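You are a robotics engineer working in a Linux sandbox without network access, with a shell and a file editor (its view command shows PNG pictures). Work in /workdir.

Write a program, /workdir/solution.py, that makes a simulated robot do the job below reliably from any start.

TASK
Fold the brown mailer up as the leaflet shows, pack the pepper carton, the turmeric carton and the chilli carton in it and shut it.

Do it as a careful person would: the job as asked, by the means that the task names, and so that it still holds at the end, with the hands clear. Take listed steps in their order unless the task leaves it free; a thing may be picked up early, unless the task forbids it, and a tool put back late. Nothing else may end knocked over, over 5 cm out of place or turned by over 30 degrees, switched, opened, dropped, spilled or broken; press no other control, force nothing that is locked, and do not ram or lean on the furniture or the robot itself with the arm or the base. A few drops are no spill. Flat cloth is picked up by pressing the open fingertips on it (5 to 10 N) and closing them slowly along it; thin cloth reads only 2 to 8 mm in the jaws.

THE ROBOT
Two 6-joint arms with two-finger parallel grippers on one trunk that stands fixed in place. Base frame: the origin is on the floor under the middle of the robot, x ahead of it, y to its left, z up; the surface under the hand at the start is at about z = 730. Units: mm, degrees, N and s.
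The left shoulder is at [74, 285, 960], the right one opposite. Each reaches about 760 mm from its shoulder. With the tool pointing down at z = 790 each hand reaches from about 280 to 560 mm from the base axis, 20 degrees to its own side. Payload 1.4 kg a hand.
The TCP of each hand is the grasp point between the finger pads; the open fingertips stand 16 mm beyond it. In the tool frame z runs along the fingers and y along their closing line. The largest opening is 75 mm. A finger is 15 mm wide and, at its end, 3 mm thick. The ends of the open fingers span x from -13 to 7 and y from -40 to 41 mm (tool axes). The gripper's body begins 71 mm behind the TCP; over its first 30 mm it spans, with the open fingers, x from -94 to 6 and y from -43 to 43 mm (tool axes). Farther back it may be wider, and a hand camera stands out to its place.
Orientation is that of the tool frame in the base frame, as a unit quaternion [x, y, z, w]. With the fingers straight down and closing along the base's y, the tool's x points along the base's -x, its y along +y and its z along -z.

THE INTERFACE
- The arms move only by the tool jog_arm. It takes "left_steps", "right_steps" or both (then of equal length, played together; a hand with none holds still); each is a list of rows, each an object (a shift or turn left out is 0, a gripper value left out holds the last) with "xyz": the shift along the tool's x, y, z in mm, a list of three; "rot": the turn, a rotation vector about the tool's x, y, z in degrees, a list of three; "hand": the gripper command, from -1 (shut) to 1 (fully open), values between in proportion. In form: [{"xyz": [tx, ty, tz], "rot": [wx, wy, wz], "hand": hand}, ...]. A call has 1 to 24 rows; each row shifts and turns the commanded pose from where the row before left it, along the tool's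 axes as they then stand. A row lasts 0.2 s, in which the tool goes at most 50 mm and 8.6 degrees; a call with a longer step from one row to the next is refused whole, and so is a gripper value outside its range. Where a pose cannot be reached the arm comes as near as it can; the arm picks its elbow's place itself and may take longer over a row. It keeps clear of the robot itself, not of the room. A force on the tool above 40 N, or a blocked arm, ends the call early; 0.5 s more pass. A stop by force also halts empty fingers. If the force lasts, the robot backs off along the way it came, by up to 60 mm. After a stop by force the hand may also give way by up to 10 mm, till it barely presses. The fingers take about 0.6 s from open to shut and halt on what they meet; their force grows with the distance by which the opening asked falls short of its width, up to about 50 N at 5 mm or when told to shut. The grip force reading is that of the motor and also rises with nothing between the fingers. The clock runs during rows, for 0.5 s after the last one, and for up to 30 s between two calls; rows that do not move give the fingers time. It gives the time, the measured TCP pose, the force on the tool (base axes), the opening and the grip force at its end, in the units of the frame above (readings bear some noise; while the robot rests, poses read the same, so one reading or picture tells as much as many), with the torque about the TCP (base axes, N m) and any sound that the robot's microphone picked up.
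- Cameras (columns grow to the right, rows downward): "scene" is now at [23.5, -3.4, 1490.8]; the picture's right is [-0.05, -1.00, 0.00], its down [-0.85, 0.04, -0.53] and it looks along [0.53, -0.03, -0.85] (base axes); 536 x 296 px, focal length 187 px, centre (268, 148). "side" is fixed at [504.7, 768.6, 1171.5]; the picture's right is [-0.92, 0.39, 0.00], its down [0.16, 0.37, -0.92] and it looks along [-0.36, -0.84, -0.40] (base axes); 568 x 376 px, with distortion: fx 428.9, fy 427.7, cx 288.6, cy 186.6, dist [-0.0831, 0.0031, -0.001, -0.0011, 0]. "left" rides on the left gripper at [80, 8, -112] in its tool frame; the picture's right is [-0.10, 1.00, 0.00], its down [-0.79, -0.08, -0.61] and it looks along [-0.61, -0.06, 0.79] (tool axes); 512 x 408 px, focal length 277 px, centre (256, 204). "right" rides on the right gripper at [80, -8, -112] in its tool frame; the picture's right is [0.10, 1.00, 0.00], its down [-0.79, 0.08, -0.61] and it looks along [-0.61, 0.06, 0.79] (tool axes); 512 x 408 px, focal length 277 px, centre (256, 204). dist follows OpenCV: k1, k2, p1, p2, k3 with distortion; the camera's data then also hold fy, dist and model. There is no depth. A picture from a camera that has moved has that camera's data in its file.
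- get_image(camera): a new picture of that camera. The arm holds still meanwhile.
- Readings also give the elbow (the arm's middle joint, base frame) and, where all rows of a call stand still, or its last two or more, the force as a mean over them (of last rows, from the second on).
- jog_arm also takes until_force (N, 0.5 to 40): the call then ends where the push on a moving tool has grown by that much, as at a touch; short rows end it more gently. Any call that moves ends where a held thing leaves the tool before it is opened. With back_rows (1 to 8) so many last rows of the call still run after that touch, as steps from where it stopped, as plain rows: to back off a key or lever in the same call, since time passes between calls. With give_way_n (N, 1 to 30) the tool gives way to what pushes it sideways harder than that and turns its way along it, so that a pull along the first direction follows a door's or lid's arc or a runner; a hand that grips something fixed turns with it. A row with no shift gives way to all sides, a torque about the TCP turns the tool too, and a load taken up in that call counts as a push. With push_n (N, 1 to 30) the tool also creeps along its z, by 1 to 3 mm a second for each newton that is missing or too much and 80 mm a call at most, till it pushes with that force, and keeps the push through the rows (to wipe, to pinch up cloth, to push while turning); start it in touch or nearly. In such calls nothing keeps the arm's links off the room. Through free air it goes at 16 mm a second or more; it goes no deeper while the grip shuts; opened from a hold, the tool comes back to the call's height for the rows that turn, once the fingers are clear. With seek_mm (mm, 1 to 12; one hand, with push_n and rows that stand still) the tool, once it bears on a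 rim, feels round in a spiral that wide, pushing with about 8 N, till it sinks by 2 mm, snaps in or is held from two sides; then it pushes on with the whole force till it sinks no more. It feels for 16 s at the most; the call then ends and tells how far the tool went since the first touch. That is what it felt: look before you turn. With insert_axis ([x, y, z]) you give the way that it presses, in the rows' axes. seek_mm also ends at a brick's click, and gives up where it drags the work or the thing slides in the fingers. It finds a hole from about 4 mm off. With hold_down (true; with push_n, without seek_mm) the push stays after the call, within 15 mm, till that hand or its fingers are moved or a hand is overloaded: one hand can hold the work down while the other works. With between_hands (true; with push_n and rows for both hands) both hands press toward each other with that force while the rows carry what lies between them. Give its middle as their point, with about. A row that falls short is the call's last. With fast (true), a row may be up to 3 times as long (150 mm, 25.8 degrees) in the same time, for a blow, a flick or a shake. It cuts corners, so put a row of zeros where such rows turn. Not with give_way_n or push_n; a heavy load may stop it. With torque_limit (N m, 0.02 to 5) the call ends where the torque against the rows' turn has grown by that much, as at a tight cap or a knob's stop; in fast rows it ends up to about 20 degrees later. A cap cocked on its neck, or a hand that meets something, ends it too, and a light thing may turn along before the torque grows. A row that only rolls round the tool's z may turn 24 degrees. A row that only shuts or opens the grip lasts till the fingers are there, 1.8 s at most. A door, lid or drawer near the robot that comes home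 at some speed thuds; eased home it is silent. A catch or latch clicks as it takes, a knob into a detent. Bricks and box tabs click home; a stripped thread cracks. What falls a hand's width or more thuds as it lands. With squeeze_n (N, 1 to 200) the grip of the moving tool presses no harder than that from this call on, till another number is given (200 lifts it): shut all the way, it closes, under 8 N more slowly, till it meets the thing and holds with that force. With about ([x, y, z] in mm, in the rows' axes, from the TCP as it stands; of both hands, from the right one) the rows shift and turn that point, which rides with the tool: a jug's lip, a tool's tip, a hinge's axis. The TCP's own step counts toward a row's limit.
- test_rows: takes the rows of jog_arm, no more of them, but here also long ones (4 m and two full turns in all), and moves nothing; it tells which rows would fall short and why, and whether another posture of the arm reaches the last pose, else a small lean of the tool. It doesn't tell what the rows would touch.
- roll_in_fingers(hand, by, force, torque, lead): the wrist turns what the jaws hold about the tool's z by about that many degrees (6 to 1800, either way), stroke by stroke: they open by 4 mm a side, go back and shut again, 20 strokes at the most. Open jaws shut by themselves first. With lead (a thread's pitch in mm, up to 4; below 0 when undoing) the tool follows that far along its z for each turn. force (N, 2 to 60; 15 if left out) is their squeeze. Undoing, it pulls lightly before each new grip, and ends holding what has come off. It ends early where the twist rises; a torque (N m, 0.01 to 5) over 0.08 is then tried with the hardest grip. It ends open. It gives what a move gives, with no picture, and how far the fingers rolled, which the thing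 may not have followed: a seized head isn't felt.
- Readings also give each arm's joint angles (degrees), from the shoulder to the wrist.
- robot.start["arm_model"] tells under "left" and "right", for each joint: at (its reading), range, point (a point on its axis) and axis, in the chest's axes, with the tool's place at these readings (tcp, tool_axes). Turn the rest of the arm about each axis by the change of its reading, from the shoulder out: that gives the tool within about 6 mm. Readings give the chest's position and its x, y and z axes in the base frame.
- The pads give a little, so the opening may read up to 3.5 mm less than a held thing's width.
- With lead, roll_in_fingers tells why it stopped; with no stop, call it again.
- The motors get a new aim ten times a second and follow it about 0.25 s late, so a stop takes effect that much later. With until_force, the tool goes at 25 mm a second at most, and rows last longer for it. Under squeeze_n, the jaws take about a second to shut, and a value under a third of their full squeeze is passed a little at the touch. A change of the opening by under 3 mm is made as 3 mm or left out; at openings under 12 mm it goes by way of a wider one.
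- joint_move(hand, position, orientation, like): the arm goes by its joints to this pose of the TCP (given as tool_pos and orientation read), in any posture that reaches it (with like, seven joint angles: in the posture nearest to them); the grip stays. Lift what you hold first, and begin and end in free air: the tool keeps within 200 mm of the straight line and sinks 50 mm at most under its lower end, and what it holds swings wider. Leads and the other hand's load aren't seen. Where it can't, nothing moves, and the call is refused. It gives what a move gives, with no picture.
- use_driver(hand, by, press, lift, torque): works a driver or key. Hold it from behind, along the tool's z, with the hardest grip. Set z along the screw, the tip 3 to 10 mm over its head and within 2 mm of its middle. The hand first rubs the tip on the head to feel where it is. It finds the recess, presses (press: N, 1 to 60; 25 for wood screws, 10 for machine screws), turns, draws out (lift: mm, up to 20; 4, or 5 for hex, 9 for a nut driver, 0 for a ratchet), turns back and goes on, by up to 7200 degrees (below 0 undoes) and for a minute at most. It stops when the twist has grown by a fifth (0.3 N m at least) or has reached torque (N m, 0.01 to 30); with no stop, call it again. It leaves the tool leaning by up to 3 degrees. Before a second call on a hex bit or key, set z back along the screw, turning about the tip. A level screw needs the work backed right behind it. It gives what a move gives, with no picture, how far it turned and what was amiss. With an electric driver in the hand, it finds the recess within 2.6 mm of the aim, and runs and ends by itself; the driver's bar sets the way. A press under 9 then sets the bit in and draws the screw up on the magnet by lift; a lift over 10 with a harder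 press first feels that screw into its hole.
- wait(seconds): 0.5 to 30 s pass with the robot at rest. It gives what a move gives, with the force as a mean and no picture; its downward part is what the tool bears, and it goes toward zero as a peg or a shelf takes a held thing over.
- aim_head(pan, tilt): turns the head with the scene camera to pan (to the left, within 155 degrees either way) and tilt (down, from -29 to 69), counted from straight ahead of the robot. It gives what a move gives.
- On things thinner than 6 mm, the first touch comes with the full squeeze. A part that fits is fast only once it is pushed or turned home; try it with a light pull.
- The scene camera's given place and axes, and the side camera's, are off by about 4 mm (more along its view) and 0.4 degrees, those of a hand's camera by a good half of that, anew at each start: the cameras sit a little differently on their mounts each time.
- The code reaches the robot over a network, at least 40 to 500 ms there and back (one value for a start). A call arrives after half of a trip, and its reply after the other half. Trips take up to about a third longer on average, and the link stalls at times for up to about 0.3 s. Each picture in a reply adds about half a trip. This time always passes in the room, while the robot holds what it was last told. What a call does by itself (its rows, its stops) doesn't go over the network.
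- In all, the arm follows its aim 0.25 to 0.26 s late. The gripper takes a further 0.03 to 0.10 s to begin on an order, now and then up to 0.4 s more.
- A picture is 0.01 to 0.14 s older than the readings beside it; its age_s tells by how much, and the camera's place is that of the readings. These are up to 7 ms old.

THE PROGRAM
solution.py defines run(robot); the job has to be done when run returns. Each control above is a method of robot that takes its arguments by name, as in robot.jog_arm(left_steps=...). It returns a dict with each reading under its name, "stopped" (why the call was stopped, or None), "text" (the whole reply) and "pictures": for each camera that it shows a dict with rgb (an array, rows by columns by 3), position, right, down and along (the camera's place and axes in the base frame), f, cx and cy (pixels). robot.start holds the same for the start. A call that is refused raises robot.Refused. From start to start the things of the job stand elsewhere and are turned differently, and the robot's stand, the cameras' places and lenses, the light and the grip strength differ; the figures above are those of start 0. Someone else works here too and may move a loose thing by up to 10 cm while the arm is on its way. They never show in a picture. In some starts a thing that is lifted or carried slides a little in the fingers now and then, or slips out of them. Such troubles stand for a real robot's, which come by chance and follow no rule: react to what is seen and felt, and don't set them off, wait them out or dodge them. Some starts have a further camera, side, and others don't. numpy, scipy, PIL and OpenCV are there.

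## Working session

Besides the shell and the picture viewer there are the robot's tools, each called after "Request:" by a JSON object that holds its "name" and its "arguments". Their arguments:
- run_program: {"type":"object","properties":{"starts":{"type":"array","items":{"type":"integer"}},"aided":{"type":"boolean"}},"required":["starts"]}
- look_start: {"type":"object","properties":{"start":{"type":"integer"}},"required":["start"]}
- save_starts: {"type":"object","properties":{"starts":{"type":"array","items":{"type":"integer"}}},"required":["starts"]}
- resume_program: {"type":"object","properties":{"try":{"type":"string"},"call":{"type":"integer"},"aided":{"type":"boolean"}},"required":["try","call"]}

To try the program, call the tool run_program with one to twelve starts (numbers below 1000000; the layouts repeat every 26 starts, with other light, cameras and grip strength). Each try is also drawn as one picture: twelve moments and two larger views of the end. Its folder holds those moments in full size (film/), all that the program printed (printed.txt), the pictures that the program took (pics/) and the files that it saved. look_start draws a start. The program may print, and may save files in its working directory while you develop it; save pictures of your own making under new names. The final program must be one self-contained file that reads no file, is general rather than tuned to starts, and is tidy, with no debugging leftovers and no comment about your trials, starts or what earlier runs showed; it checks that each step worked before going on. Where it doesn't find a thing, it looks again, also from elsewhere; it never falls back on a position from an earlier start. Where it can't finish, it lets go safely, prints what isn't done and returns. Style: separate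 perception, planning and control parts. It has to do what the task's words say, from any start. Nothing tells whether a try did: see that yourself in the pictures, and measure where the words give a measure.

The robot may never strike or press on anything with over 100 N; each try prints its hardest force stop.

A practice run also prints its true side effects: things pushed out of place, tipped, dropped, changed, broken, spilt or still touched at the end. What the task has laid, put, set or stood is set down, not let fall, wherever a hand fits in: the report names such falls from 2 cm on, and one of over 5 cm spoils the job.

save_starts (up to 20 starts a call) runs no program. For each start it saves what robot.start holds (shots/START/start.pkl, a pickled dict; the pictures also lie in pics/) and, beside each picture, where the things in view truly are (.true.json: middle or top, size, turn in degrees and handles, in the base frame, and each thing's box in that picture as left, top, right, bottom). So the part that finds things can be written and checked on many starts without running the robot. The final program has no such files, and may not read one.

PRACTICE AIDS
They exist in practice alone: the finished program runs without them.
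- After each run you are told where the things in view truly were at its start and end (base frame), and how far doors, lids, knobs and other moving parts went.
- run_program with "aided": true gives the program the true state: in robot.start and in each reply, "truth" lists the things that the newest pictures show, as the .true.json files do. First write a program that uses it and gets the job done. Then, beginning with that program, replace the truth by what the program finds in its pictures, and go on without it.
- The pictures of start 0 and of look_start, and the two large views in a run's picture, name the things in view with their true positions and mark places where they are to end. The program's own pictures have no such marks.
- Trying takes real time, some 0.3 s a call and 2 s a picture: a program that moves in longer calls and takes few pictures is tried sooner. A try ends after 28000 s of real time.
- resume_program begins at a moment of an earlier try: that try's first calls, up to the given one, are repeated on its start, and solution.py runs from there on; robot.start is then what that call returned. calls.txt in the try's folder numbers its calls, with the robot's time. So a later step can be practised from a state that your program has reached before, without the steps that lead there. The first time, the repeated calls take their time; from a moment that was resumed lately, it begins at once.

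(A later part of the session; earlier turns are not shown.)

```bash
cd /workdir && ALL=1 START=7 python3 tools/mock.py > /tmp/m7.txt 2>&1; sed -n '/rolling/,$p' /tmp/m7.txt | cut -c1-150 | grep -v "^==" | awk 'NR>0' | head -120
```

```text
 285s roll_side/reach  l[front:f2:-5 fearL:f3:-4] 
 289s ensure2/roll_side  l[front:f2:-5 fearL:f3:-4] 
 291s ensure2/roll_side.0  r[innerR:f0:1] l[front:f2:-5 fearL:f3:-4] 
 291s ensure2/roll_side.1  r[innerR:f0:4] l[front:f2:-5 fearL:f3:-4] 
 292s ensure2/roll_side.2  r[innerR:f0:2] l[front:f2:-5 fearL:f3:-4] 
 293s ensure2/roll_side.3  r[innerR:f0:-0] l[front:f2:-5 fearL:f3:-4] 
 295s ensure2/roll_side.0  r[outerR:f0:5 innerR:f1:1] l[front:f2:-5 fearL:f3:-4] 
 295s ensure2/roll_side.1  r[outerR:f1:3 topR:f1:3 innerR:f1:1] l[front:f2:-5 fearL:f3:-4] 
 296s ensure2/roll_side.2  r[fearR:f0:-0 outerR:f1:-3 topR:f1:-3 innerR:f2:-2] l[front:f2:-5 fearL:f3:-4] 
 297s withdraw/shift  r[fearR:f0:-0 outerR:f1:-3 topR:f1:-3 innerR:f2:-2] 
 300s roll_side/shift  r[fearR:f0:-0 outerR:f1:-3 topR:f1:-3 innerR:f2:-2] 
 301s roll_side/latch_wall  r[fearR:f1:-2 outerR:f2:-4 topR:f2:-4 innerR:f1:-2] 
 315s hold_wall/pinch_wall  r[front:f1:-0] 
 316s hold_wall/pinch_wall  r[front:f1:-0] 
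 317s roll_side/hold_wall  r[front:f2:-5 fearR:f3:4 outerR:f4:5 topR:f3:1 innerR:f3:1] 
 318s go_to_view/reach  r[front:f2:-5 fearR:f3:4 outerR:f4:5 topR:f3:1 innerR:f3:1] 
 321s go_to_view/reach  r[front:f2:-5 fearR:f3:4 outerR:f4:5 topR:f3:1 innerR:f3:1] 
 325s roll_side/reach  r[front:f2:-5 fearR:f3:4 outerR:f4:5 topR:f3:1 innerR:f3:1] 
 329s ensure2/roll_side  r[front:f2:-5 fearR:f3:4 outerR:f4:5 topR:f3:1 innerR:f3:1] 
 330s ensure2/roll_side.0  r[front:f2:-5 fearR:f3:4 outerR:f4:5 topR:f3:1 innerR:f3:1] l[innerL:f0:0] 
 331s ensure2/roll_side.1  r[front:f2:-5 fearR:f3:4 outerR:f4:5 topR:f3:1 innerR:f3:1] l[innerL:f0:-0] 
 332s ensure2/roll_side.2  r[front:f2:-5 fearR:f3:4 outerR:f4:5 topR:f3:1 innerR:f3:1] l[innerL:f0:2] 
 332s ensure2/roll_side.3  r[front:f2:-5 fearR:f3:4 outerR:f4:5 topR:f3:1 innerR:f3:1] l[innerL:f0:4] 
 335s ensure2/roll_side.0  r[front:f2:-5 fearR:f3:4 outerR:f4:5 topR:f3:1 innerR:f3:1] l[innerL:f1:0] 
 335s ensure2/roll_side.1  r[front:f2:-5 fearR:f3:4 outerR:f4:5 topR:f3:1 innerR:f3:1] l[outerL:f2:3 topL:f2:3 innerL:f1:1] 
 335s ensure2/roll_side.2  r[front:f2:-5 fearR:f3:4 outerR:f4:5 topR:f3:1 innerR:f3:1] l[fearL:f0:-0 bearL:f0:4 outerL:f1:-2 topL:f1:-3 innerL:f1:-3] 
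 337s withdraw/shift  l[fearL:f0:-0 bearL:f0:4 outerL:f1:-2 topL:f1:-3 innerL:f1:-3] 
 339s roll_side/shift  l[fearL:f0:-0 bearL:f0:4 outerL:f1:-2 topL:f1:-3 innerL:f1:-3] 
 341s roll_side/latch_wall  l[fearL:f1:-2 outerL:f2:-4 topL:f2:-4 innerL:f2:-3] 
 358s take_carton/pull_carton  l[pepper:f0:-0] 
 369s pack/take_carton  l[pepper:f0:1] 
 374s pack/reach      l[tuck:body:-5] 
 377s lower_carton/reach  l[tuck:body:-5] 
 380s pack/lower_carton  l[lid:body:-8 tuck:body:-6] 
 381s ensure2/pack    l[lid:body:-9 tuck:body:-7] 
 384s ensure2/pack    l[lid:body:-9 tuck:body:-6 wingL:f4:3] 
 400s pack/take_carton  r[turmeric:f0:1] 
 418s ensure2/pack    r[pepper:f0:1] 
 435s pack/take_carton  r[chilli:f0:1] 
 448s ensure2/pack    r[turmeric:f1:5] 
 451s ensure2/pack    r[topR:f3:5 innerR:f3:5 turmeric:f0:0] 
 465s shut_lid/take_lid  l[lid:f0:-0 wingL:f1:-0] 
 466s shut_lid/tilt_lid.0  l[lid:f0:-0 wingL:f1:-0] 
 468s go_to_view/reach  l[lid:f0:-0 wingL:f1:-0] 
 471s go_to_view/reach  l[lid:f0:-0 wingL:f1:-0] 
 475s fold_wing/reach  l[lid:f0:-0 wingL:f1:-0] 
 476s shut_lid/fold_wing.0  l[lid:f0:-0 wingL:f1:-0] 
 477s shut_lid/fold_wing.1  r[wingR:f1:-2] l[lid:f0:-0 wingL:f1:-0] 
 477s shut_lid/fold_wing.2  r[wingR:f0:3] l[lid:f0:-0 wingL:f1:-0] 
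 477s shut_lid/fold_wing.3  r[wingR:f0:3] l[lid:f0:-0 wingL:f1:-0] 
 479s shut_lid/fold_wing.0  r[wingR:f0:-1] l[lid:f0:-0 wingL:f1:-0] 
 480s shut_lid/fold_wing.1  r[wingR:f0:2] l[lid:f0:-0 wingL:f1:-0] 
 480s shut_lid/fold_wing.2  r[wingR:f0:3] l[lid:f0:-0 wingL:f1:-0] 
 480s shut_lid/fold_wing.3  r[lid:f0:-0 wingR:f0:-2] l[lid:f0:-0 wingL:f1:-0] 
 483s shut_lid/release_lid  r[lid:f0:-0 wingR:f0:-2] 
 487s go_to_view/reach  r[lid:f0:-0 wingR:f0:-2] 
 490s go_to_view/reach  r[lid:f0:-0 wingR:f0:-2] 
 494s fold_wing/reach  r[lid:f0:-0 wingR:f0:-2] 
 496s shut_lid/fold_wing.0  r[lid:f0:-0 wingR:f0:-2] 
 496s shut_lid/fold_wing.1  r[lid:f0:-0 wingR:f0:-2] l[wingL:f1:-2] 
 497s shut_lid/fold_wing.2  r[lid:f0:-0 wingR:f0:-2] l[wingL:f0:2] 
 497s shut_lid/fold_wing.3  r[lid:f0:-0 wingR:f0:-2] l[wingL:f0:2] 
 499s shut_lid/fold_wing.0  r[lid:f0:-0 wingR:f0:-2] l[wingL:f0:-2] 
 499s shut_lid/fold_wing.1  r[lid:f0:-0 wingR:f0:-2] l[wingL:f0:1] 
 500s shut_lid/fold_wing.2  r[lid:f0:-0 wingR:f0:-2] l[wingL:f0:3] 
 500s shut_lid/fold_wing.3  r[lid:f0:-0 wingR:f0:-2] l[lid:f0:-0 wingL:f0:-2] 
 503s shut_lid/release_lid  r[lid:f0:-0 wingR:f0:-2] 
 505s shut_lid/tilt_lid.0  r[lid:f2:-0 wingR:f0:-2] 
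 508s go_to_view/reach  r[lid:f2:-0 wingR:f0:-2] 
 510s go_to_view/reach  r[lid:f2:-0 wingR:f0:-2] 
 514s shut_lid/reach  r[lid:f2:-0 wingR:f0:-2] 
 516s ensure2/shut_lid.0  r[lid:f2:-0 wingR:f0:-2] l[tuck:f0:4] 
 516s ensure2/shut_lid.1  r[lid:f2:-0 wingR:f0:-2] l[tuck:f0:4] 
 516s ensure2/shut_lid.2  r[lid:f2:-0 wingR:f0:-2] l[tuck:f0:4] 
 517s ensure2/shut_lid.3  r[lid:f2:-0 wingR:f0:-2] l[tuck:f0:1] 
 517s ensure2/shut_lid.4  r[lid:f2:-0 wingR:f0:-2] l[tuck:f1:2] 
 518s ensure2/shut_lid.0  r[lid:f2:-0 wingR:f0:-2] l[tuck:f0:4] 
 521s shut_lid/release_lid  l[tuck:f0:4] 
 525s shut_lid/reach  l[tuck:f0:4]   !!rm=2j3
 528s ensure2/shut_lid  l[tuck:f0:4]   !!rm=2j3
 530s shut_lid/reach  l[tuck:f0:4] 
 532s ensure2/shut_lid.0  l[lid:f0:4 tuck:f0:2] 
 533s ensure2/shut_lid.1  l[lid:f0:3 tuck:f0:2] 
 533s ensure2/shut_lid.2  l[lid:f0:0 tuck:f0:2] 
 535s ensure2/shut_lid.0  l[lid:f0:3 tuck:f0:5] 
 535s ensure2/shut_lid.1  l[lid:f0:3] 
 536s ensure2/shut_lid.2  l[lid:f0:2] 
ALL DONE 542.399999999991
cpu 30
```

Request:
{"name": "run_program", "arguments": {"starts": [1,3,5,7,8,10,15,20], "aided": true}}

```text
start 1: the program ran to its end; ended at 601 s after 278 calls; force stops 1, the hardest at 48 N; side effects: none; picture: runs/044_start1/film.png
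truly, at the start (base frame, mm): brown mailer middle [401.0, 5.0, 741.0], turned -45.0 degrees; pepper carton middle [256.0, 248.0, 748.0], turned -132.0 degrees; brown mailer inside top [404.0, 8.0, 742.0], turned -45.0 degrees; turmeric carton middle [552.0, -187.0, 748.0], turned -11.0 degrees; chilli carton middle [677.0, -146.0, 748.0], turned -64.0 degrees; brown mailer front wall middle [350.0, -46.0, 741.0], turned to 0.0 degrees (shut 90.0, open 0.0); brown mailer right front ear middle [424.0, -117.0, 741.0], turned to -0.0 degrees (shut 90.0, open 0.0); brown mailer left inner wall middle [282.0, 124.0, 741.0], turned to -0.0 degrees (shut 90.0, open 0.0); brown mailer left wall top middle [302.0, 104.0, 741.0], turned to -0.0 degrees (shut 90.0, open 0.0); brown mailer left outer wall middle [322.0, 84.0, 741.0], turned to 0.0 degrees (shut 90.0, open 0.0); brown mailer left back ear middle [378.0, 128.0, 741.0], turned to 0.0 degrees (shut 90.0, open 0.0); brown mailer left front ear middle [278.0, 28.0, 741.0], turned to -0.0 degrees (shut 90.0, open 0.0); brown mailer left lid wing middle [434.0, 175.0, 741.0], turned to 0.0 degrees (shut 90.0, open 0.0); brown mailer right outer wall middle [480.0, -74.0, 741.0], turned to 0.0 degrees (shut 90.0, open 0.0); brown mailer right wall top middle [500.0, -94.0, 741.0], turned to -0.0 degrees (shut 90.0, open 0.0); brown mailer back wall middle [452.0, 56.0, 741.0], turned to -0.0 degrees (shut 90.0, open 0.0)
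truly, at the end (base frame, mm): brown mailer middle [409.0, -14.0, 741.0], turned -96.0 degrees; pepper carton middle [429.0, 36.0, 750.0], turned -96.0 degrees; brown mailer inside top [413.0, -14.0, 742.0], turned -96.0 degrees; turmeric carton middle [424.0, -10.0, 750.0], turned -96.0 degrees; chilli carton middle [418.0, -62.0, 750.0], turned -97.0 degrees; brown mailer tuck flap middle [389.0, -12.0, 883.0], turned to 1.0 degrees (shut 90.0, open 0.0); brown mailer right lid wing middle [406.0, -87.0, 819.0], turned to 103.5 degrees (shut 90.0, open 0.0); brown mailer right wall top middle [400.0, -97.0, 793.0], turned to 86.9 degrees (shut 90.0, open 0.0); brown mailer left lid wing middle [422.0, 62.0, 818.0], turned to 93.4 degrees (shut 90.0, open 0.0); brown mailer right front ear middle [374.0, -94.0, 765.0], turned to 89.4 degrees (shut 90.0, open 0.0); brown mailer lid middle [429.0, -16.0, 829.0], turned to 37.5 degrees (shut 90.0, open 0.0); brown mailer left wall top middle [419.0, 69.0, 793.0], turned to 95.3 degrees (shut 90.0, open 0.0); brown mailer right outer wall middle [400.0, -99.0, 767.0], turned to 89.5 degrees (shut 90.0, open 0.0); brown mailer right inner wall middle [401.0, -94.0, 768.0], turned to 92.3 degrees (shut 90.0, open 0.0); brown mailer right back ear middle [427.0, -100.0, 765.0], turned to 89.4 degrees (shut 90.0, open 0.0); brown mailer left front ear middle [392.0, 72.0, 765.0], turned to 89.4 degrees (shut 90.0, open 0.0)
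truly, parts that move: brown mailer front wall turns from 90 (shut) to 0 (open) degrees: 0 at the start, 0 to 147 on the way, 89.8 at the end; brown mailer right front ear turns from 90 (shut) to 0 (open) degrees: -0 at the start, -17.2 to 172 on the way, 89.4 at the end; brown mailer left inner wall turns from 90 (shut) to 0 (open) degrees: -0 at the start, -0 to 104.3 on the way, 83.9 at the end; brown mailer left wall top turns from 90 (shut) to 0 (open) degrees: -0 at the start, -0.9 to 99.1 on the way, 95.3 at the end; brown mailer left outer wall turns from 90 (shut) to 0 (open) degrees: 0 at the start, -0.1 to 90.5 on the way, 89.5 at the end; brown mailer left back ear turns from 90 (shut) to 0 (open) degrees: 0 at the start, -54.4 to 172 on the way, 89.4 at the end; brown mailer left front ear turns from 90 (shut) to 0 (open) degrees: -0 at the start, -9.6 to 172 on the way, 89.4 at the end; brown mailer left lid wing turns from 90 (shut) to 0 (open) degrees: 0 at the start, -13.8 to 172 on the way, 93.4 at the end
#0 0s looking for the blank
#11 16s folding the front wall up
#70 119s lifting the lid
#89 162s folding the back wall up
#99 202s folding the ears in
#117 251s folding the ears in
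#136 298s rolling the side walls in
#159 355s rolling the side walls in
#181 399s packing the pepper carton
#206 450s packing the turmeric carton
#222 482s packing the chilli carton
#239 516s shutting the lid
While shutting the lid: stopped in row 4 (left hand): the force on the tool passed its limit at 48 N (the readings are from after the stop); the commanded pose is now the measured one.
{'front': 89.8, 'fearR': 89.4, 'innerL': 83.9, 'topL': 95.3, 'outerL': 89.5, 'bearL': 89.4, 'fearL': 89.4, 'wingL': 93.4, 'outerR': 89.5, 'topR': 86.9, 'back': 88.8, 'lid': 37.5, 'innerR': 92.3, 'bearR': 89.4, 'wingR': 103.5, 'tuck': 1.0}
ALL DONE 598.8

start 3: the program ran to its end; ended at 555 s after 305 calls; force stops 0; side effects: none; picture: runs/044_start3/film.png
truly, at the start (base frame, mm): brown mailer middle [472.0, -66.0, 741.0], turned -45.0 degrees; pepper carton middle [310.0, 218.0, 748.0], turned -2.0 degrees; brown mailer inside top [474.0, -63.0, 742.0], turned -45.0 degrees; turmeric carton middle [591.0, -317.0, 748.0], turned 116.0 degrees; chilli carton middle [670.0, -124.0, 748.0], turned 160.0 degrees; brown mailer left inner wall middle [353.0, 53.0, 741.0], turned to -0.0 degrees (shut 90.0, open 0.0); brown mailer left wall top middle [372.0, 33.0, 741.0], turned to -0.0 degrees (shut 90.0, open 0.0); brown mailer left outer wall middle [392.0, 13.0, 741.0], turned to 0.0 degrees (shut 90.0, open 0.0); brown mailer left back ear middle [448.0, 57.0, 741.0], turned to 0.0 degrees (shut 90.0, open 0.0); brown mailer left front ear middle [349.0, -43.0, 741.0], turned to -0.0 degrees (shut 90.0, open 0.0); brown mailer left lid wing middle [505.0, 104.0, 741.0], turned to 0.0 degrees (shut 90.0, open 0.0); brown mailer front wall middle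 [421.0, -116.0, 741.0], turned to 0.0 degrees (shut 90.0, open 0.0); brown mailer right front ear middle [495.0, -188.0, 741.0], turned to -0.0 degrees (shut 90.0, open 0.0); brown mailer back wall middle [523.0, -15.0, 741.0], turned to -0.0 degrees (shut 90.0, open 0.0); sample parcel work board middle [520.0, -18.0, 735.0], turned -45.0 degrees; brown mailer lid middle [573.0, 35.0, 741.0], turned to -0.0 degrees (shut 90.0, open 0.0)
truly, at the end (base frame, mm): brown mailer middle [398.0, 3.0, 741.0], turned -85.0 degrees; pepper carton middle [401.0, 54.0, 750.0], turned 97.0 degrees; brown mailer inside top [402.0, 4.0, 742.0], turned -85.0 degrees; turmeric carton middle [591.0, -317.0, 748.0], turned 116.0 degrees; chilli carton middle [670.0, -124.0, 748.0], turned 160.0 degrees; brown mailer left lid wing middle [442.0, 104.0, 838.0], turned to -6.0 degrees (shut 90.0, open 0.0); brown mailer left wall top middle [390.0, 87.0, 793.0], turned to 92.7 degrees (shut 90.0, open 0.0); brown mailer right lid wing middle [454.0, -88.0, 839.0], turned to 12.7 degrees (shut 90.0, open 0.0); brown mailer right wall top middle [406.0, -80.0, 793.0], turned to 86.3 degrees (shut 90.0, open 0.0); brown mailer tuck flap middle [455.0, 9.0, 905.0], turned to 0.0 degrees (shut 90.0, open 0.0); brown mailer left front ear middle [364.0, 84.0, 765.0], turned to 89.4 degrees (shut 90.0, open 0.0); brown mailer right front ear middle [379.0, -82.0, 765.0], turned to 89.4 degrees (shut 90.0, open 0.0); brown mailer left outer wall middle [390.0, 89.0, 767.0], turned to 89.5 degrees (shut 90.0, open 0.0); brown mailer left inner wall middle [390.0, 84.0, 767.0], turned to 86.5 degrees (shut 90.0, open 0.0); brown mailer lid middle [449.0, 8.0, 838.0], turned to -4.8 degrees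 (shut 90.0, open 0.0); brown mailer right inner wall middle [405.0, -77.0, 768.0], turned to 92.9 degrees (shut 90.0, open 0.0)
truly, parts that move: brown mailer left inner wall turns from 90 (shut) to 0 (open) degrees: -0 at the start, -0 to 95.1 on the way, 86.5 at the end; brown mailer left wall top turns from 90 (shut) to 0 (open) degrees: -0 at the start, -1.1 to 100.6 on the way, 92.7 at the end; brown mailer left outer wall turns from 90 (shut) to 0 (open) degrees: 0 at the start, -0.1 to 90.5 on the way, 89.5 at the end; brown mailer left back ear turns from 90 (shut) to 0 (open) degrees: 0 at the start, -49.4 to 172 on the way, 89.4 at the end; brown mailer left front ear turns from 90 (shut) to 0 (open) degrees: -0 at the start, -1.4 to 172 on the way, 89.4 at the end; brown mailer left lid wing turns from 90 (shut) to 0 (open) degrees: 0 at the start, -20.7 to 0 on the way, -6 at the end; brown mailer front wall turns from 90 (shut) to 0 (open) degrees: 0 at the start, 0 to 145 on the way, 89.7 at the end; brown mailer right front ear turns from 90 (shut) to 0 (open) degrees: -0 at the start, -12.7 to 172 on the way, 89.4 at the end
#0 0s looking for the blank
#11 15s folding the front wall up
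#86 135s lifting the lid
#105 185s folding the back wall up
#115 223s folding the ears in
#133 268s folding the ears in
#152 311s rolling the side walls in
#174 361s rolling the side walls in
#195 402s packing the pepper carton
#212 436s packing the turmeric carton
While packing the turmeric carton: the turmeric carton cannot be taken.
#257 496s packing the turmeric carton
While packing the turmeric carton: the turmeric carton cannot be taken.
{'innerL': 86.5, 'topL': 92.7, 'outerL': 89.5, 'bearL': 89.4, 'fearL': 89.4, 'wingL': -6.0, 'front': 89.7, 'fearR': 89.4, 'back': 89.2, 'lid': -4.8, 'outerR': 89.5, 'topR': 86.3, 'innerR': 92.9, 'bearR': 89.4, 'wingR': 12.7, 'tuck': 0.0}
CRASH ensure:1748 < ensure:2255 < ensure2:2286 < work:1766 < EXPERIMENT:2291 < run:2274 Failure('packing the turmeric carton')

start 5: the program ran to its end; ended at 608 s after 335 calls; force stops 1, the hardest at 40 N; side effects: none; picture: runs/044_start5/film.png
truly, at the start (base frame, mm): brown mailer middle [441.0, 36.0, 741.0], turned -25.0 degrees; pepper carton middle [313.0, 301.0, 748.0], turned -17.0 degrees; brown mailer inside top [442.0, 40.0, 742.0], turned -25.0 degrees; turmeric carton middle [615.0, -208.0, 748.0], turned -98.0 degrees; chilli carton middle [750.0, -226.0, 748.0], turned 1.0 degrees; brown mailer left inner wall middle [288.0, 107.0, 741.0], turned to -0.0 degrees (shut 90.0, open 0.0); brown mailer left wall top middle [313.0, 96.0, 741.0], turned to -0.0 degrees (shut 90.0, open 0.0); brown mailer left back ear middle [377.0, 143.0, 741.0], turned to 0.0 degrees (shut 90.0, open 0.0); brown mailer left outer wall middle [339.0, 84.0, 741.0], turned to 0.0 degrees (shut 90.0, open 0.0); brown mailer left lid wing middle [414.0, 207.0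, 741.0], turned to 0.0 degrees (shut 90.0, open 0.0); brown mailer left front ear middle [317.0, 16.0, 741.0], turned to -0.0 degrees (shut 90.0, open 0.0); brown mailer back wall middle [471.0, 101.0, 741.0], turned to -0.0 degrees (shut 90.0, open 0.0); brown mailer lid middle [501.0, 165.0, 741.0], turned to -0.0 degrees (shut 90.0, open 0.0); brown mailer front wall middle [410.0, -29.0, 741.0], turned to 0.0 degrees (shut 90.0, open 0.0); brown mailer tuck flap middle [530.0, 227.0, 741.0], turned to -0.0 degrees (shut 90.0, open 0.0); sample parcel work board middle [520.0, 53.0, 735.0], turned -45.0 degrees
truly, at the end (base frame, mm): brown mailer middle [405.0, 45.0, 741.0], turned -85.0 degrees; pepper carton middle [409.0, 94.0, 750.0], turned -86.0 degrees; brown mailer inside top [409.0, 45.0, 742.0], turned -85.0 degrees; turmeric carton middle [413.0, 43.0, 750.0], turned -85.0 degrees; chilli carton middle [750.0, -226.0, 748.0], turned 1.0 degrees; brown mailer left lid wing middle [449.0, 145.0, 839.0], turned to -0.8 degrees (shut 90.0, open 0.0); brown mailer left wall top middle [399.0, 128.0, 793.0], turned to 85.9 degrees (shut 90.0, open 0.0); brown mailer right lid wing middle [460.0, -47.0, 839.0], turned to 12.5 degrees (shut 90.0, open 0.0); brown mailer tuck flap middle [462.0, 49.0, 905.0], turned to 0.1 degrees (shut 90.0, open 0.0); brown mailer right wall top middle [412.0, -39.0, 793.0], turned to 91.6 degrees (shut 90.0, open 0.0); brown mailer left front ear middle [372.0, 126.0, 765.0], turned to 89.4 degrees (shut 90.0, open 0.0); brown mailer right front ear middle [386.0, -41.0, 765.0], turned to 89.4 degrees (shut 90.0, open 0.0); brown mailer left inner wall middle [399.0, 125.0, 768.0], turned to 93.2 degrees (shut 90.0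, open 0.0); brown mailer left outer wall middle [398.0, 130.0, 767.0], turned to 89.5 degrees (shut 90.0, open 0.0); brown mailer lid middle [456.0, 49.0, 838.0], turned to -3.2 degrees (shut 90.0, open 0.0); brown mailer right inner wall middle [412.0, -36.0, 768.0], turned to 87.6 degrees (shut 90.0, open 0.0)
truly, parts that move: brown mailer left inner wall turns from 90 (shut) to 0 (open) degrees: -0 at the start, -0 to 106.9 on the way, 93.2 at the end; brown mailer left wall top turns from 90 (shut) to 0 (open) degrees: -0 at the start, -0.9 to 98.4 on the way, 85.9 at the end; brown mailer left back ear turns from 90 (shut) to 0 (open) degrees: 0 at the start, -46.7 to 172 on the way, 89.4 at the end; brown mailer left outer wall turns from 90 (shut) to 0 (open) degrees: 0 at the start, -0.1 to 90.7 on the way, 89.5 at the end; brown mailer left lid wing turns from 90 (shut) to 0 (open) degrees: 0 at the start, -7.7 to 0.2 on the way, -0.8 at the end; brown mailer left front ear turns from 90 (shut) to 0 (open) degrees: -0 at the start, -4.3 to 172 on the way, 89.4 at the end; brown mailer back wall turns from 90 (shut) to 0 (open) degrees: -0 at the start, -0.1 to 157.2 on the way, 88.4 at the end; brown mailer lid turns from 90 (shut) to 0 (open) degrees: -0 at the start, -18.3 to 24.6 on the way, -3.2 at the end
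#0 0s looking for the blank
#11 13s folding the front wall up
#83 119s lifting the lid
#103 160s folding the back wall up
#113 199s folding the ears in
#131 242s folding the ears in
#150 284s rolling the side walls in
#173 334s rolling the side walls in
#195 374s packing the pepper carton
#212 409s packing the turmeric carton
#229 440s packing the chilli carton
While packing the chilli carton: stopped in row 5 (right hand): the force on the tool passed its limit at 40 N (the readings are from after the stop); the commanded pose is now the measured one.
#264 497s packing the chilli carton
While packing the chilli carton: the chilli carton cannot be taken.
{'innerL': 93.2, 'topL': 85.9, 'bearL': 89.4, 'outerL': 89.5, 'wingL': -0.8, 'fearL': 89.4, 'back': 88.4, 'lid': -3.2, 'front': 89.7, 'tuck': 0.1, 'fearR': 89.4, 'outerR': 89.5, 'topR': 91.6, 'innerR': 87.6, 'bearR': 89.4, 'wingR': 12.5}
CRASH ensure:1748 < ensure:2255 < ensure2:2286 < work:1766 < EXPERIMENT:2291 < run:2274 Failure('packing the chilli carton')

start 7: the program ran to its end; ended at 617 s after 279 calls; force stops 1, the hardest at 49 N; side effects: none; picture: runs/044_start7/film.png
truly, at the start (base frame, mm): brown mailer middle [401.0, -66.0, 741.0], turned -45.0 degrees; pepper carton middle [216.0, 96.0, 748.0], turned 106.0 degrees; brown mailer inside top [404.0, -63.0, 742.0], turned -45.0 degrees; turmeric carton middle [538.0, -317.0, 748.0], turned 134.0 degrees; chilli carton middle [593.0, -133.0, 748.0], turned 124.0 degrees; brown mailer left wall top middle [302.0, 34.0, 741.0], turned to -0.0 degrees (shut 90.0, open 0.0); brown mailer left inner wall middle [282.0, 53.0, 741.0], turned to -0.0 degrees (shut 90.0, open 0.0); brown mailer left outer wall middle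 [322.0, 13.0, 741.0], turned to 0.0 degrees (shut 90.0, open 0.0); brown mailer left front ear middle [278.0, -42.0, 741.0], turned to -0.0 degrees (shut 90.0, open 0.0); brown mailer left back ear middle [378.0, 57.0, 741.0], turned to 0.0 degrees (shut 90.0, open 0.0); brown mailer right front ear middle [424.0, -188.0, 741.0], turned to -0.0 degrees (shut 90.0, open 0.0); brown mailer front wall middle [350.0, -116.0, 741.0], turned to 0.0 degrees (shut 90.0, open 0.0); brown mailer left lid wing middle [434.0, 104.0, 741.0], turned to 0.0 degrees (shut 90.0, open 0.0); brown mailer back wall middle [452.0, -15.0, 741.0], turned to -0.0 degrees (shut 90.0, open 0.0); sample parcel work board middle [449.0, -18.0, 735.0], turned -45.0 degrees; brown mailer right outer wall middle [480.0, -145.0, 741.0], turned to 0.0 degrees (shut 90.0, open 0.0)
truly, at the end (base frame, mm): brown mailer middle [389.0, -36.0, 741.0], turned -88.0 degrees; pepper carton middle [401.0, 15.0, 750.0], turned 92.0 degrees; brown mailer inside top [393.0, -36.0, 742.0], turned -88.0 degrees; turmeric carton middle [403.0, -31.0, 750.0], turned 92.0 degrees; chilli carton middle [405.0, -83.0, 750.0], turned 92.0 degrees; brown mailer tuck flap middle [366.0, -37.0, 881.0], turned to 1.4 degrees (shut 90.0, open 0.0); brown mailer right lid wing middle [396.0, -109.0, 817.0], turned to 103.5 degrees (shut 90.0, open 0.0); brown mailer left lid wing middle [390.0, 40.0, 817.0], turned to 94.9 degrees (shut 90.0, open 0.0); brown mailer right wall top middle [392.0, -120.0, 793.0], turned to 85.2 degrees (shut 90.0, open 0.0); brown mailer left wall top middle [386.0, 47.0, 793.0], turned to 85.8 degrees (shut 90.0, open 0.0); brown mailer lid middle [408.0, -36.0, 828.0], turned to 40.2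 degrees (shut 90.0, open 0.0); brown mailer right front ear middle [366.0, -121.0, 765.0], turned to 89.4 degrees (shut 90.0, open 0.0); brown mailer right inner wall middle [392.0, -117.0, 768.0], turned to 94.0 degrees (shut 90.0, open 0.0); brown mailer right outer wall middle [392.0, -122.0, 767.0], turned to 89.5 degrees (shut 90.0, open 0.0); brown mailer left front ear middle [360.0, 46.0, 765.0], turned to 89.4 degrees (shut 90.0, open 0.0); brown mailer left inner wall middle [386.0, 45.0, 768.0], turned to 93.4 degrees (shut 90.0, open 0.0)
truly, parts that move: brown mailer left wall top turns from 90 (shut) to 0 (open) degrees: -0 at the start, -0.9 to 100.5 on the way, 85.8 at the end; brown mailer left inner wall turns from 90 (shut) to 0 (open) degrees: -0 at the start, -0 to 108.5 on the way, 93.4 at the end; brown mailer left outer wall turns from 90 (shut) to 0 (open) degrees: 0 at the start, -0.1 to 90.7 on the way, 89.5 at the end; brown mailer left front ear turns from 90 (shut) to 0 (open) degrees: -0 at the start, -5.3 to 172 on the way, 89.4 at the end; brown mailer left back ear turns from 90 (shut) to 0 (open) degrees: 0 at the start, -40.5 to 172 on the way, 89.4 at the end; brown mailer right front ear turns from 90 (shut) to 0 (open) degrees: -0 at the start, -15.4 to 172 on the way, 89.4 at the end; brown mailer front wall turns from 90 (shut) to 0 (open) degrees: 0 at the start, 0 to 146.4 on the way, 91.4 at the end; brown mailer left lid wing turns from 90 (shut) to 0 (open) degrees: 0 at the start, -6.4 to 172 on the way, 94.9 at the end
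#0 0s looking for the blank
#11 16s folding the front wall up
#68 115s lifting the lid
#87 163s folding the back wall up
#97 203s folding the ears in
#115 251s folding the ears in
#125 281s folding the ears in
#144 326s rolling the side walls in
#167 381s rolling the side walls in
#189 425s packing the pepper carton
#206 467s packing the turmeric carton
#223 500s packing the chilli carton
#240 534s shutting the lid
While shutting the lid: stopped in row 4 (left hand): the force on the tool passed its limit at 49 N (the readings are from after the stop); the commanded pose is now the measured one.
{'topL': 85.8, 'innerL': 93.4, 'outerL': 89.5, 'fearL': 89.4, 'bearL': 89.4, 'fearR': 89.4, 'front': 91.4, 'wingL': 94.9, 'back': 88.4, 'outerR': 89.5, 'innerR': 94.0, 'topR': 85.2, 'lid': 40.2, 'bearR': 89.4, 'wingR': 103.5, 'tuck': 1.4}
ALL DONE 615.0

start 8: the program ran to its end; ended at 756 s after 330 calls; force stops 2, the hardest at 47 N; side effects: parcel pepper broken; picture: runs/044_start8/film.png
truly, at the start (base frame, mm): brown mailer middle [472.0, 5.0, 741.0], turned -45.0 degrees; pepper carton middle [339.0, 243.0, 748.0], turned -136.0 degrees; brown mailer inside top [474.0, 8.0, 742.0], turned -45.0 degrees; turmeric carton middle [742.0, -218.0, 748.0], turned 161.0 degrees; chilli carton middle [639.0, -236.0, 748.0], turned 69.0 degrees; brown mailer left inner wall middle [353.0, 124.0, 741.0], turned to -0.0 degrees (shut 90.0, open 0.0); brown mailer left wall top middle [372.0, 104.0, 741.0], turned to -0.0 degrees (shut 90.0, open 0.0); brown mailer left outer wall middle [392.0, 84.0, 741.0], turned to 0.0 degrees (shut 90.0, open 0.0); brown mailer left front ear middle [349.0, 28.0, 741.0], turned to -0.0 degrees (shut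 90.0, open 0.0); brown mailer left back ear middle [448.0, 127.0, 741.0], turned to 0.0 degrees (shut 90.0, open 0.0); brown mailer left lid wing middle [505.0, 175.0, 741.0], turned to 0.0 degrees (shut 90.0, open 0.0); brown mailer front wall middle [421.0, -46.0, 741.0], turned to 0.0 degrees (shut 90.0, open 0.0); brown mailer back wall middle [523.0, 56.0, 741.0], turned to -0.0 degrees (shut 90.0, open 0.0); sample parcel work board middle [520.0, 53.0, 735.0], turned -45.0 degrees; brown mailer lid middle [573.0, 106.0, 741.0], turned to -0.0 degrees (shut 90.0, open 0.0); brown mailer tuck flap middle [621.0, 154.0, 741.0], turned to -0.0 degrees (shut 90.0, open 0.0)
truly, at the end (base frame, mm): brown mailer middle [480.0, 67.0, 741.0], turned -129.0 degrees; pepper carton middle [512.0, 178.0, 753.0], turned -115.0 degrees; brown mailer inside top [483.0, 65.0, 742.0], turned -129.0 degrees; turmeric carton middle [743.0, -218.0, 748.0], turned 161.0 degrees; chilli carton middle [639.0, -236.0, 748.0], turned 69.0 degrees; jar lid middle [431.0, 827.0, 869.0], turned -45.0 degrees; bean jar middle [431.0, 827.0, 816.0], turned -45.0 degrees; kitchen scale middle [212.0, 707.0, 769.0], turned -45.0 degrees; sample parcel leaflet middle [675.0, 343.0, 863.0], turned -49.0 degrees; brown mailer left inner wall middle [573.0, 183.0, 773.0], turned to 60.5 degrees (shut 90.0, open 0.0); brown mailer left front ear middle [502.0, 156.0, 771.0], turned to 91.0 degrees (shut 90.0, open 0.0)
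truly, parts that move: brown mailer left inner wall turns from 90 (shut) to 0 (open) degrees: -0 at the start, -0 to 128.8 on the way, 60.5 at the end; brown mailer left wall top turns from 90 (shut) to 0 (open) degrees: -0 at the start, -13.8 to 102.9 on the way, 7.2 at the end; brown mailer left outer wall turns from 90 (shut) to 0 (open) degrees: 0 at the start, -1.1 to 90.8 on the way, 6.8 at the end; brown mailer left front ear turns from 90 (shut) to 0 (open) degrees: -0 at the start, -4.3 to 172 on the way, 91 at the end; brown mailer left back ear turns from 90 (shut) to 0 (open) degrees: 0 at the start, -49.3 to 172 on the way, 89.8 at the end; brown mailer left lid wing turns from 90 (shut) to 0 (open) degrees: 0 at the start, -6.1 to 0.1 on the way, -1.5 at the end; brown mailer front wall turns from 90 (shut) to 0 (open) degrees: 0 at the start, 0 to 145.7 on the way, 66.7 at the end; brown mailer back wall turns from 90 (shut) to 0 (open) degrees: -0 at the start, -0 to 157.8 on the way, 78.7 at the end
#0 0s looking for the blank
#11 16s folding the front wall up
#75 125s lifting the lid
#94 174s folding the back wall up
#104 215s folding the ears in
#122 262s folding the ears in
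#141 310s rolling the side walls in
#164 365s rolling the side walls in
#185 406s rolling the side walls in
#207 457s rolling the side walls in
While rolling the side walls in: stopped in row 9 (left hand): the force on the tool passed its limit at 42 N (the readings are from after the stop); the commanded pose is now the measured one.
#228 519s packing the pepper carton
While packing the pepper carton: the carton does not go down.
While looking again: stopped in row 5 (left hand): the force on the tool passed its limit at 47 N (the readings are from after the stop); the commanded pose is now the measured one.
#271 627s packing the pepper carton
While packing the pepper carton: left hand out of reach, approached as far as the arm can.
While looking again: the mailer is not where it was.
While looking again: the mailer is not where it was.
While looking again: the mailer is not where it was.
{'innerL': 60.5, 'topL': 7.2, 'outerL': 6.8, 'fearL': 91.0, 'bearL': 89.8, 'wingL': -1.5, 'front': 66.7, 'back': 78.7, 'lid': -4.7, 'tuck': 0.0, 'fearR': 89.9, 'outerR': 42.7, 'topR': 2.6, 'innerR': 58.6, 'bearR': 89.7, 'wingR': 16.3}
CRASH recover:1711 < ensure:1746 < ensure:2255 < ensure2:2286 < work:1766 < EXPERIMENT:2291 Failure('finding the mailer again')

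start 10: the program ran to its end; ended at 582 s after 295 calls; force stops 0; side effects: parcel chilli broken; picture: runs/044_start10/film.png
truly, at the start (base frame, mm): brown mailer middle [400.0, 29.0, 741.0], turned -171.0 degrees; pepper carton middle [184.0, 120.0, 748.0], turned -130.0 degrees; brown mailer inside top [400.0, 25.0, 742.0], turned -171.0 degrees; turmeric carton middle [544.0, -255.0, 748.0], turned 122.0 degrees; chilli carton middle [629.0, -329.0, 748.0], turned 107.0 degrees; brown mailer right front ear middle [287.0, 83.0, 741.0], turned to -0.0 degrees (shut 90.0, open 0.0); brown mailer front wall middle [389.0, 100.0, 741.0], turned to 0.0 degrees (shut 90.0, open 0.0); brown mailer right outer wall middle [289.0, 12.0, 741.0], turned to 0.0 degrees (shut 90.0, open 0.0); brown mailer right wall top middle [261.0, 8.0, 741.0], turned to -0.0 degrees (shut 90.0, open 0.0); brown mailer right inner wall middle [234.0, 4.0, 741.0], turned to -0.0 degrees (shut 90.0, open 0.0); brown mailer right back ear middle [308.0, -56.0, 741.0], turned to 0.0 degrees (shut 90.0, open 0.0); brown mailer back wall middle [410.0, -42.0, 741.0], turned to -0.0 degrees (shut 90.0, open 0.0); sample parcel work board middle [449.0, -18.0, 735.0], turned -45.0 degrees; brown mailer left front ear middle [491.0, 114.0, 741.0], turned to -0.0 degrees (shut 90.0, open 0.0); brown mailer left outer wall middle [510.0, 46.0, 741.0], turned to 0.0 degrees (shut 90.0, open 0.0); brown mailer right lid wing middle [326.0, -128.0, 741.0], turned to 0.0 degrees (shut 90.0, open 0.0)
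truly, at the end (base frame, mm): brown mailer middle [380.0, 3.0, 741.0], turned -79.0 degrees; pepper carton middle [380.0, 55.0, 750.0], turned -80.0 degrees; brown mailer inside top [384.0, 3.0, 742.0], turned -79.0 degrees; turmeric carton middle [386.0, 11.0, 750.0], turned 101.0 degrees; chilli carton middle [393.0, -44.0, 750.0], turned 97.0 degrees; brown mailer tuck flap middle [337.0, -6.0, 851.0], turned to 48.8 degrees (shut 90.0, open 0.0); brown mailer left lid wing middle [364.0, 78.0, 810.0], turned to 91.8 degrees (shut 90.0, open 0.0); brown mailer left wall top middle [365.0, 85.0, 793.0], turned to 95.0 degrees (shut 90.0, open 0.0); brown mailer lid middle [392.0, 5.0, 823.0], turned to 46.0 degrees (shut 90.0, open 0.0); brown mailer right lid wing middle [392.0, -70.0, 810.0], turned to 103.0 degrees (shut 90.0, open 0.0); brown mailer right wall top middle [396.0, -80.0, 793.0], turned to 82.1 degrees (shut 90.0, open 0.0); brown mailer left front ear middle [339.0, 80.0, 765.0], turned to 89.4 degrees (shut 90.0, open 0.0); brown mailer left inner wall middle [365.0, 82.0, 767.0], turned to 84.1 degrees (shut 90.0, open 0.0); brown mailer left outer wall middle [364.0, 87.0, 767.0], turned to 89.5 degrees (shut 90.0, open 0.0); brown mailer right front ear middle [370.0, -84.0, 765.0], turned to 89.4 degrees (shut 90.0, open 0.0); brown mailer left back ear middle [390.0, 90.0, 765.0], turned to 89.4 degrees (shut 90.0, open 0.0)
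truly, parts that move: brown mailer right front ear turns from 90 (shut) to 0 (open) degrees: -0 at the start, -21.5 to 172 on the way, 89.4 at the end; brown mailer front wall turns from 90 (shut) to 0 (open) degrees: 0 at the start, 0 to 148.9 on the way, 90.4 at the end; brown mailer right outer wall turns from 90 (shut) to 0 (open) degrees: 0 at the start, 0 to 91 on the way, 89.5 at the end; brown mailer right wall top turns from 90 (shut) to 0 (open) degrees: -0 at the start, -0 to 99.4 on the way, 82.1 at the end; brown mailer right inner wall turns from 90 (shut) to 0 (open) degrees: -0 at the start, -0 to 109.8 on the way, 97.1 at the end; brown mailer right back ear turns from 90 (shut) to 0 (open) degrees: 0 at the start, -55.9 to 171.9 on the way, 89.4 at the end; brown mailer back wall turns from 90 (shut) to 0 (open) degrees: -0 at the start, -0.1 to 159.5 on the way, 91.5 at the end; brown mailer left front ear turns from 90 (shut) to 0 (open) degrees: -0 at the start, -10.6 to 172 on the way, 89.4 at the end
#0 0s looking for the blank
#11 14s folding the front wall up
#84 123s lifting the lid
#103 162s folding the back wall up
#113 199s folding the ears in
#131 245s folding the ears in
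#150 287s rolling the side walls in
#173 338s rolling the side walls in
#195 379s packing the pepper carton
#220 427s packing the turmeric carton
#237 457s packing the chilli carton
#254 488s shutting the lid
{'fearR': 89.4, 'front': 90.4, 'outerR': 89.5, 'topR': 82.1, 'innerR': 97.1, 'bearR': 89.4, 'back': 91.5, 'fearL': 89.4, 'outerL': 89.5, 'wingR': 103.0, 'tuck': 48.8, 'lid': 46.0, 'wingL': 91.8, 'bearL': 89.4, 'topL': 95.0, 'innerL': 84.1}
CRASH ensure:1748 < ensure:2255 < ensure2:2286 < work:1767 < EXPERIMENT:2291 < run:2274 Failure('shutting the lid')

start 15: the program ran to its end; ended at 623 s after 306 calls; force stops 2, the hardest at 45 N; side effects: none; picture: runs/044_start15/film.png
truly, at the start (base frame, mm): brown mailer middle [366.0, -30.0, 741.0], turned -45.0 degrees; pepper carton middle [209.0, 223.0, 748.0], turned 76.0 degrees; brown mailer inside top [368.0, -28.0, 742.0], turned -45.0 degrees; turmeric carton middle [601.0, -270.0, 748.0], turned 161.0 degrees; chilli carton middle [641.0, -203.0, 748.0], turned -148.0 degrees; brown mailer right front ear middle [389.0, -153.0, 741.0], turned to -0.0 degrees (shut 90.0, open 0.0); brown mailer left back ear middle [342.0, 92.0, 741.0], turned to 0.0 degrees (shut 90.0, open 0.0); brown mailer left wall top middle [266.0, 69.0, 741.0], turned to -0.0 degrees (shut 90.0, open 0.0); brown mailer left outer wall middle [286.0, 49.0, 741.0], turned to 0.0 degrees (shut 90.0, open 0.0); brown mailer left inner wall middle [247.0, 88.0, 741.0], turned to -0.0 degrees (shut 90.0, open 0.0); brown mailer left lid wing middle [399.0, 139.0, 741.0], turned to 0.0 degrees (shut 90.0, open 0.0); brown mailer front wall middle [315.0, -81.0, 741.0], turned to 0.0 degrees (shut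 90.0, open 0.0); brown mailer right outer wall middle [445.0, -110.0, 741.0], turned to 0.0 degrees (shut 90.0, open 0.0); brown mailer right wall top middle [465.0, -130.0, 741.0], turned to -0.0 degrees (shut 90.0, open 0.0); brown mailer back wall middle [417.0, 21.0, 741.0], turned to -0.0 degrees (shut 90.0, open 0.0); brown mailer left front ear middle [243.0, -7.0, 741.0], turned to -0.0 degrees (shut 90.0, open 0.0)
truly, at the end (base frame, mm): brown mailer middle [352.0, 104.0, 741.0], turned -93.0 degrees; pepper carton middle [319.0, 300.0, 748.0], turned 103.0 degrees; brown mailer inside top [356.0, 104.0, 742.0], turned -93.0 degrees; turmeric carton middle [601.0, -270.0, 748.0], turned 161.0 degrees; chilli carton middle [641.0, -203.0, 748.0], turned -148.0 degrees; brown mailer right lid wing middle [394.0, 6.0, 839.0], turned to 12.5 degrees (shut 90.0, open 0.0); brown mailer right inner wall middle [347.0, -3.0, 800.0], turned to 43.0 degrees (shut 90.0, open 0.0); brown mailer left lid wing middle [407.0, 198.0, 839.0], turned to -2.4 degrees (shut 90.0, open 0.0); brown mailer left inner wall middle [358.0, 229.0, 793.0], turned to 88.4 degrees (shut 90.0, open 0.0); brown mailer left front ear middle [319.0, 192.0, 771.0], turned to 80.8 degrees (shut 90.0, open 0.0); brown mailer tuck flap middle [408.0, 101.0, 905.0], turned to 0.1 degrees (shut 90.0, open 0.0); brown mailer right front ear middle [311.0, 22.0, 771.0], turned to 89.8 degrees (shut 90.0, open 0.0); brown mailer right wall top middle [346.0, -20.0, 779.0], turned to 45.6 degrees (shut 90.0, open 0.0); brown mailer left wall top middle [358.0, 237.0, 769.0], turned to -5.5 degrees (shut 90.0, open 0.0); brown mailer lid middle [402.0, 102.0, 838.0], turned to -4.8 degrees (shut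 90.0, open 0.0); brown mailer right outer wall middle [347.0, -1.0, 759.0], turned to 43.4 degrees (shut 90.0, open 0.0)
truly, parts that move: brown mailer right front ear turns from 90 (shut) to 0 (open) degrees: -0 at the start, -20.2 to 172 on the way, 89.8 at the end; brown mailer left back ear turns from 90 (shut) to 0 (open) degrees: 0 at the start, -60 to 172 on the way, 90.2 at the end; brown mailer left wall top turns from 90 (shut) to 0 (open) degrees: -0 at the start, -41.9 to 102.3 on the way, -5.5 at the end; brown mailer left outer wall turns from 90 (shut) to 0 (open) degrees: 0 at the start, -1.4 to 90.7 on the way, 30.6 at the end; brown mailer left inner wall turns from 90 (shut) to 0 (open) degrees: -0 at the start, -0 to 163 on the way, 88.4 at the end; brown mailer left lid wing turns from 90 (shut) to 0 (open) degrees: 0 at the start, -13.3 to 0 on the way, -2.4 at the end; brown mailer front wall turns from 90 (shut) to 0 (open) degrees: 0 at the start, 0 to 148.2 on the way, 68.8 at the end; brown mailer right outer wall turns from 90 (shut) to 0 (open) degrees: 0 at the start, 0 to 91 on the way, 43.4 at the end
#0 0s looking for the blank
#11 14s folding the front wall up
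#49 79s folding the front wall up
#79 130s lifting the lid
#98 177s folding the back wall up
#108 216s folding the ears in
#126 264s folding the ears in
#145 308s rolling the side walls in
#168 361s rolling the side walls in
#190 404s rolling the side walls in
While rolling the side walls in: stopped in row 9 (left hand): the force on the tool passed its limit at 44 N (the readings are from after the stop); the commanded pose is now the measured one.
#211 460s packing the pepper carton
While packing the pepper carton: stopped in row 7 (left hand): the force on the tool passed its limit at 45 N (the readings are from after the stop); the commanded pose is now the measured one.
#246 525s packing the pepper carton
While packing the pepper carton: the pepper carton cannot be taken.
{'fearR': 89.8, 'bearL': 90.2, 'topL': -5.5, 'outerL': 30.6, 'innerL': 88.4, 'wingL': -2.4, 'front': 68.8, 'outerR': 43.4, 'topR': 45.6, 'back': 89.7, 'fearL': 80.8, 'innerR': 43.0, 'lid': -4.8, 'bearR': 89.5, 'wingR': 12.5, 'tuck': 0.1}
CRASH ensure:1748 < ensure:2255 < ensure2:2286 < work:1766 < EXPERIMENT:2291 < run:2274 Failure('packing the pepper carton')

start 20: the program ran to its end; ended at 680 s after 296 calls; force stops 0; side effects: none; picture: runs/044_start20/film.png
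truly, at the start (base frame, mm): brown mailer middle [453.0, 17.0, 741.0], turned -45.0 degrees; pepper carton middle [248.0, 286.0, 748.0], turned -171.0 degrees; brown mailer inside top [456.0, 20.0, 742.0], turned -45.0 degrees; turmeric carton middle [707.0, -219.0, 748.0], turned -176.0 degrees; chilli carton middle [738.0, -125.0, 748.0], turned -68.0 degrees; brown mailer left inner wall middle [334.0, 136.0, 741.0], turned to -0.0 degrees (shut 90.0, open 0.0); brown mailer left wall top middle [354.0, 116.0, 741.0], turned to -0.0 degrees (shut 90.0, open 0.0); brown mailer left outer wall middle [374.0, 96.0, 741.0], turned to 0.0 degrees (shut 90.0, open 0.0); brown mailer left front ear middle [330.0, 40.0, 741.0], turned to -0.0 degrees (shut 90.0, open 0.0); brown mailer left back ear middle [430.0, 140.0, 741.0], turned to 0.0 degrees (shut 90.0, open 0.0); brown mailer front wall middle [402.0, -34.0, 741.0], turned to 0.0 degrees (shut 90.0, open 0.0); brown mailer left lid wing middle [486.0, 187.0, 741.0], turned to 0.0 degrees (shut 90.0, open 0.0); brown mailer back wall middle [504.0, 68.0, 741.0], turned to -0.0 degrees (shut 90.0, open 0.0); sample parcel work board middle [501.0, 65.0, 735.0], turned -45.0 degrees; brown mailer right front ear middle [476.0, -105.0, 741.0], turned to -0.0 degrees (shut 90.0, open 0.0); brown mailer lid middle [554.0, 118.0, 741.0], turned to -0.0 degrees (shut 90.0, open 0.0)
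truly, at the end (base frame, mm): brown mailer middle [403.0, 61.0, 741.0], turned -75.0 degrees; pepper carton middle [399.0, 114.0, 750.0], turned 105.0 degrees; brown mailer inside top [407.0, 62.0, 742.0], turned -75.0 degrees; turmeric carton middle [412.0, 67.0, 750.0], turned 104.0 degrees; chilli carton middle [420.0, 16.0, 750.0], turned -74.0 degrees; brown mailer tuck flap middle [365.0, 50.0, 851.0], turned to 62.0 degrees (shut 90.0, open 0.0); brown mailer left lid wing middle [382.0, 134.0, 813.0], turned to 93.8 degrees (shut 90.0, open 0.0); brown mailer left wall top middle [381.0, 141.0, 793.0], turned to 86.1 degrees (shut 90.0, open 0.0); brown mailer right lid wing middle [422.0, -10.0, 813.0], turned to 103.4 degrees (shut 90.0, open 0.0); brown mailer lid middle [416.0, 64.0, 825.0], turned to 42.8 degrees (shut 90.0, open 0.0); brown mailer left front ear middle [352.0, 133.0, 768.0], turned to 89.7 degrees (shut 90.0, open 0.0); brown mailer right wall top middle [425.0, -20.0, 793.0], turned to 83.4 degrees (shut 90.0, open 0.0); brown mailer left inner wall middle [382.0, 139.0, 768.0], turned to 93.1 degrees (shut 90.0, open 0.0); brown mailer left outer wall middle [380.0, 144.0, 767.0], turned to 89.5 degrees (shut 90.0, open 0.0); brown mailer right front ear middle [396.0, -28.0, 768.0], turned to 89.4 degrees (shut 90.0, open 0.0); brown mailer left back ear middle [406.0, 148.0, 765.0], turned to 89.4 degrees (shut 90.0, open 0.0)
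truly, parts that move: brown mailer left inner wall turns from 90 (shut) to 0 (open) degrees: -0 at the start, -0 to 96.3 on the way, 93.1 at the end; brown mailer left wall top turns from 90 (shut) to 0 (open) degrees: -0 at the start, -0.9 to 102.1 on the way, 86.1 at the end; brown mailer left outer wall turns from 90 (shut) to 0 (open) degrees: 0 at the start, -0.1 to 90.7 on the way, 89.5 at the end; brown mailer left front ear turns from 90 (shut) to 0 (open) degrees: -0 at the start, -4.9 to 172 on the way, 89.7 at the end; brown mailer left back ear turns from 90 (shut) to 0 (open) degrees: 0 at the start, -61 to 172 on the way, 89.4 at the end; brown mailer front wall turns from 90 (shut) to 0 (open) degrees: 0 at the start, 0 to 146.2 on the way, 81.5 at the end; brown mailer left lid wing turns from 90 (shut) to 0 (open) degrees: 0 at the start, -6.4 to 172 on the way, 93.8 at the end; brown mailer back wall turns from 90 (shut) to 0 (open) degrees: -0 at the start, -0 to 160.9 on the way, 91.3 at the end
#0 0s looking for the blank
#11 16s folding the front wall up
#66 114s lifting the lid
#86 167s folding the back wall up
#96 207s folding the ears in
#114 257s folding the ears in
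#133 306s rolling the side walls in
#156 363s rolling the side walls in
#178 411s packing the pepper carton
#195 452s packing the turmeric carton
#220 505s packing the chilli carton
#255 578s shutting the lid
{'innerL': 93.1, 'topL': 86.1, 'outerL': 89.5, 'fearL': 89.7, 'bearL': 89.4, 'front': 81.5, 'wingL': 93.8, 'back': 91.3, 'fearR': 89.4, 'lid': 42.8, 'outerR': 89.5, 'topR': 83.4, 'bearR': 89.4, 'innerR': 95.7, 'wingR': 103.4, 'tuck': 62.0}
CRASH ensure:1748 < ensure:2255 < ensure2:2286 < work:1767 < EXPERIMENT:2291 < run:2274 Failure('shutting the lid')
```

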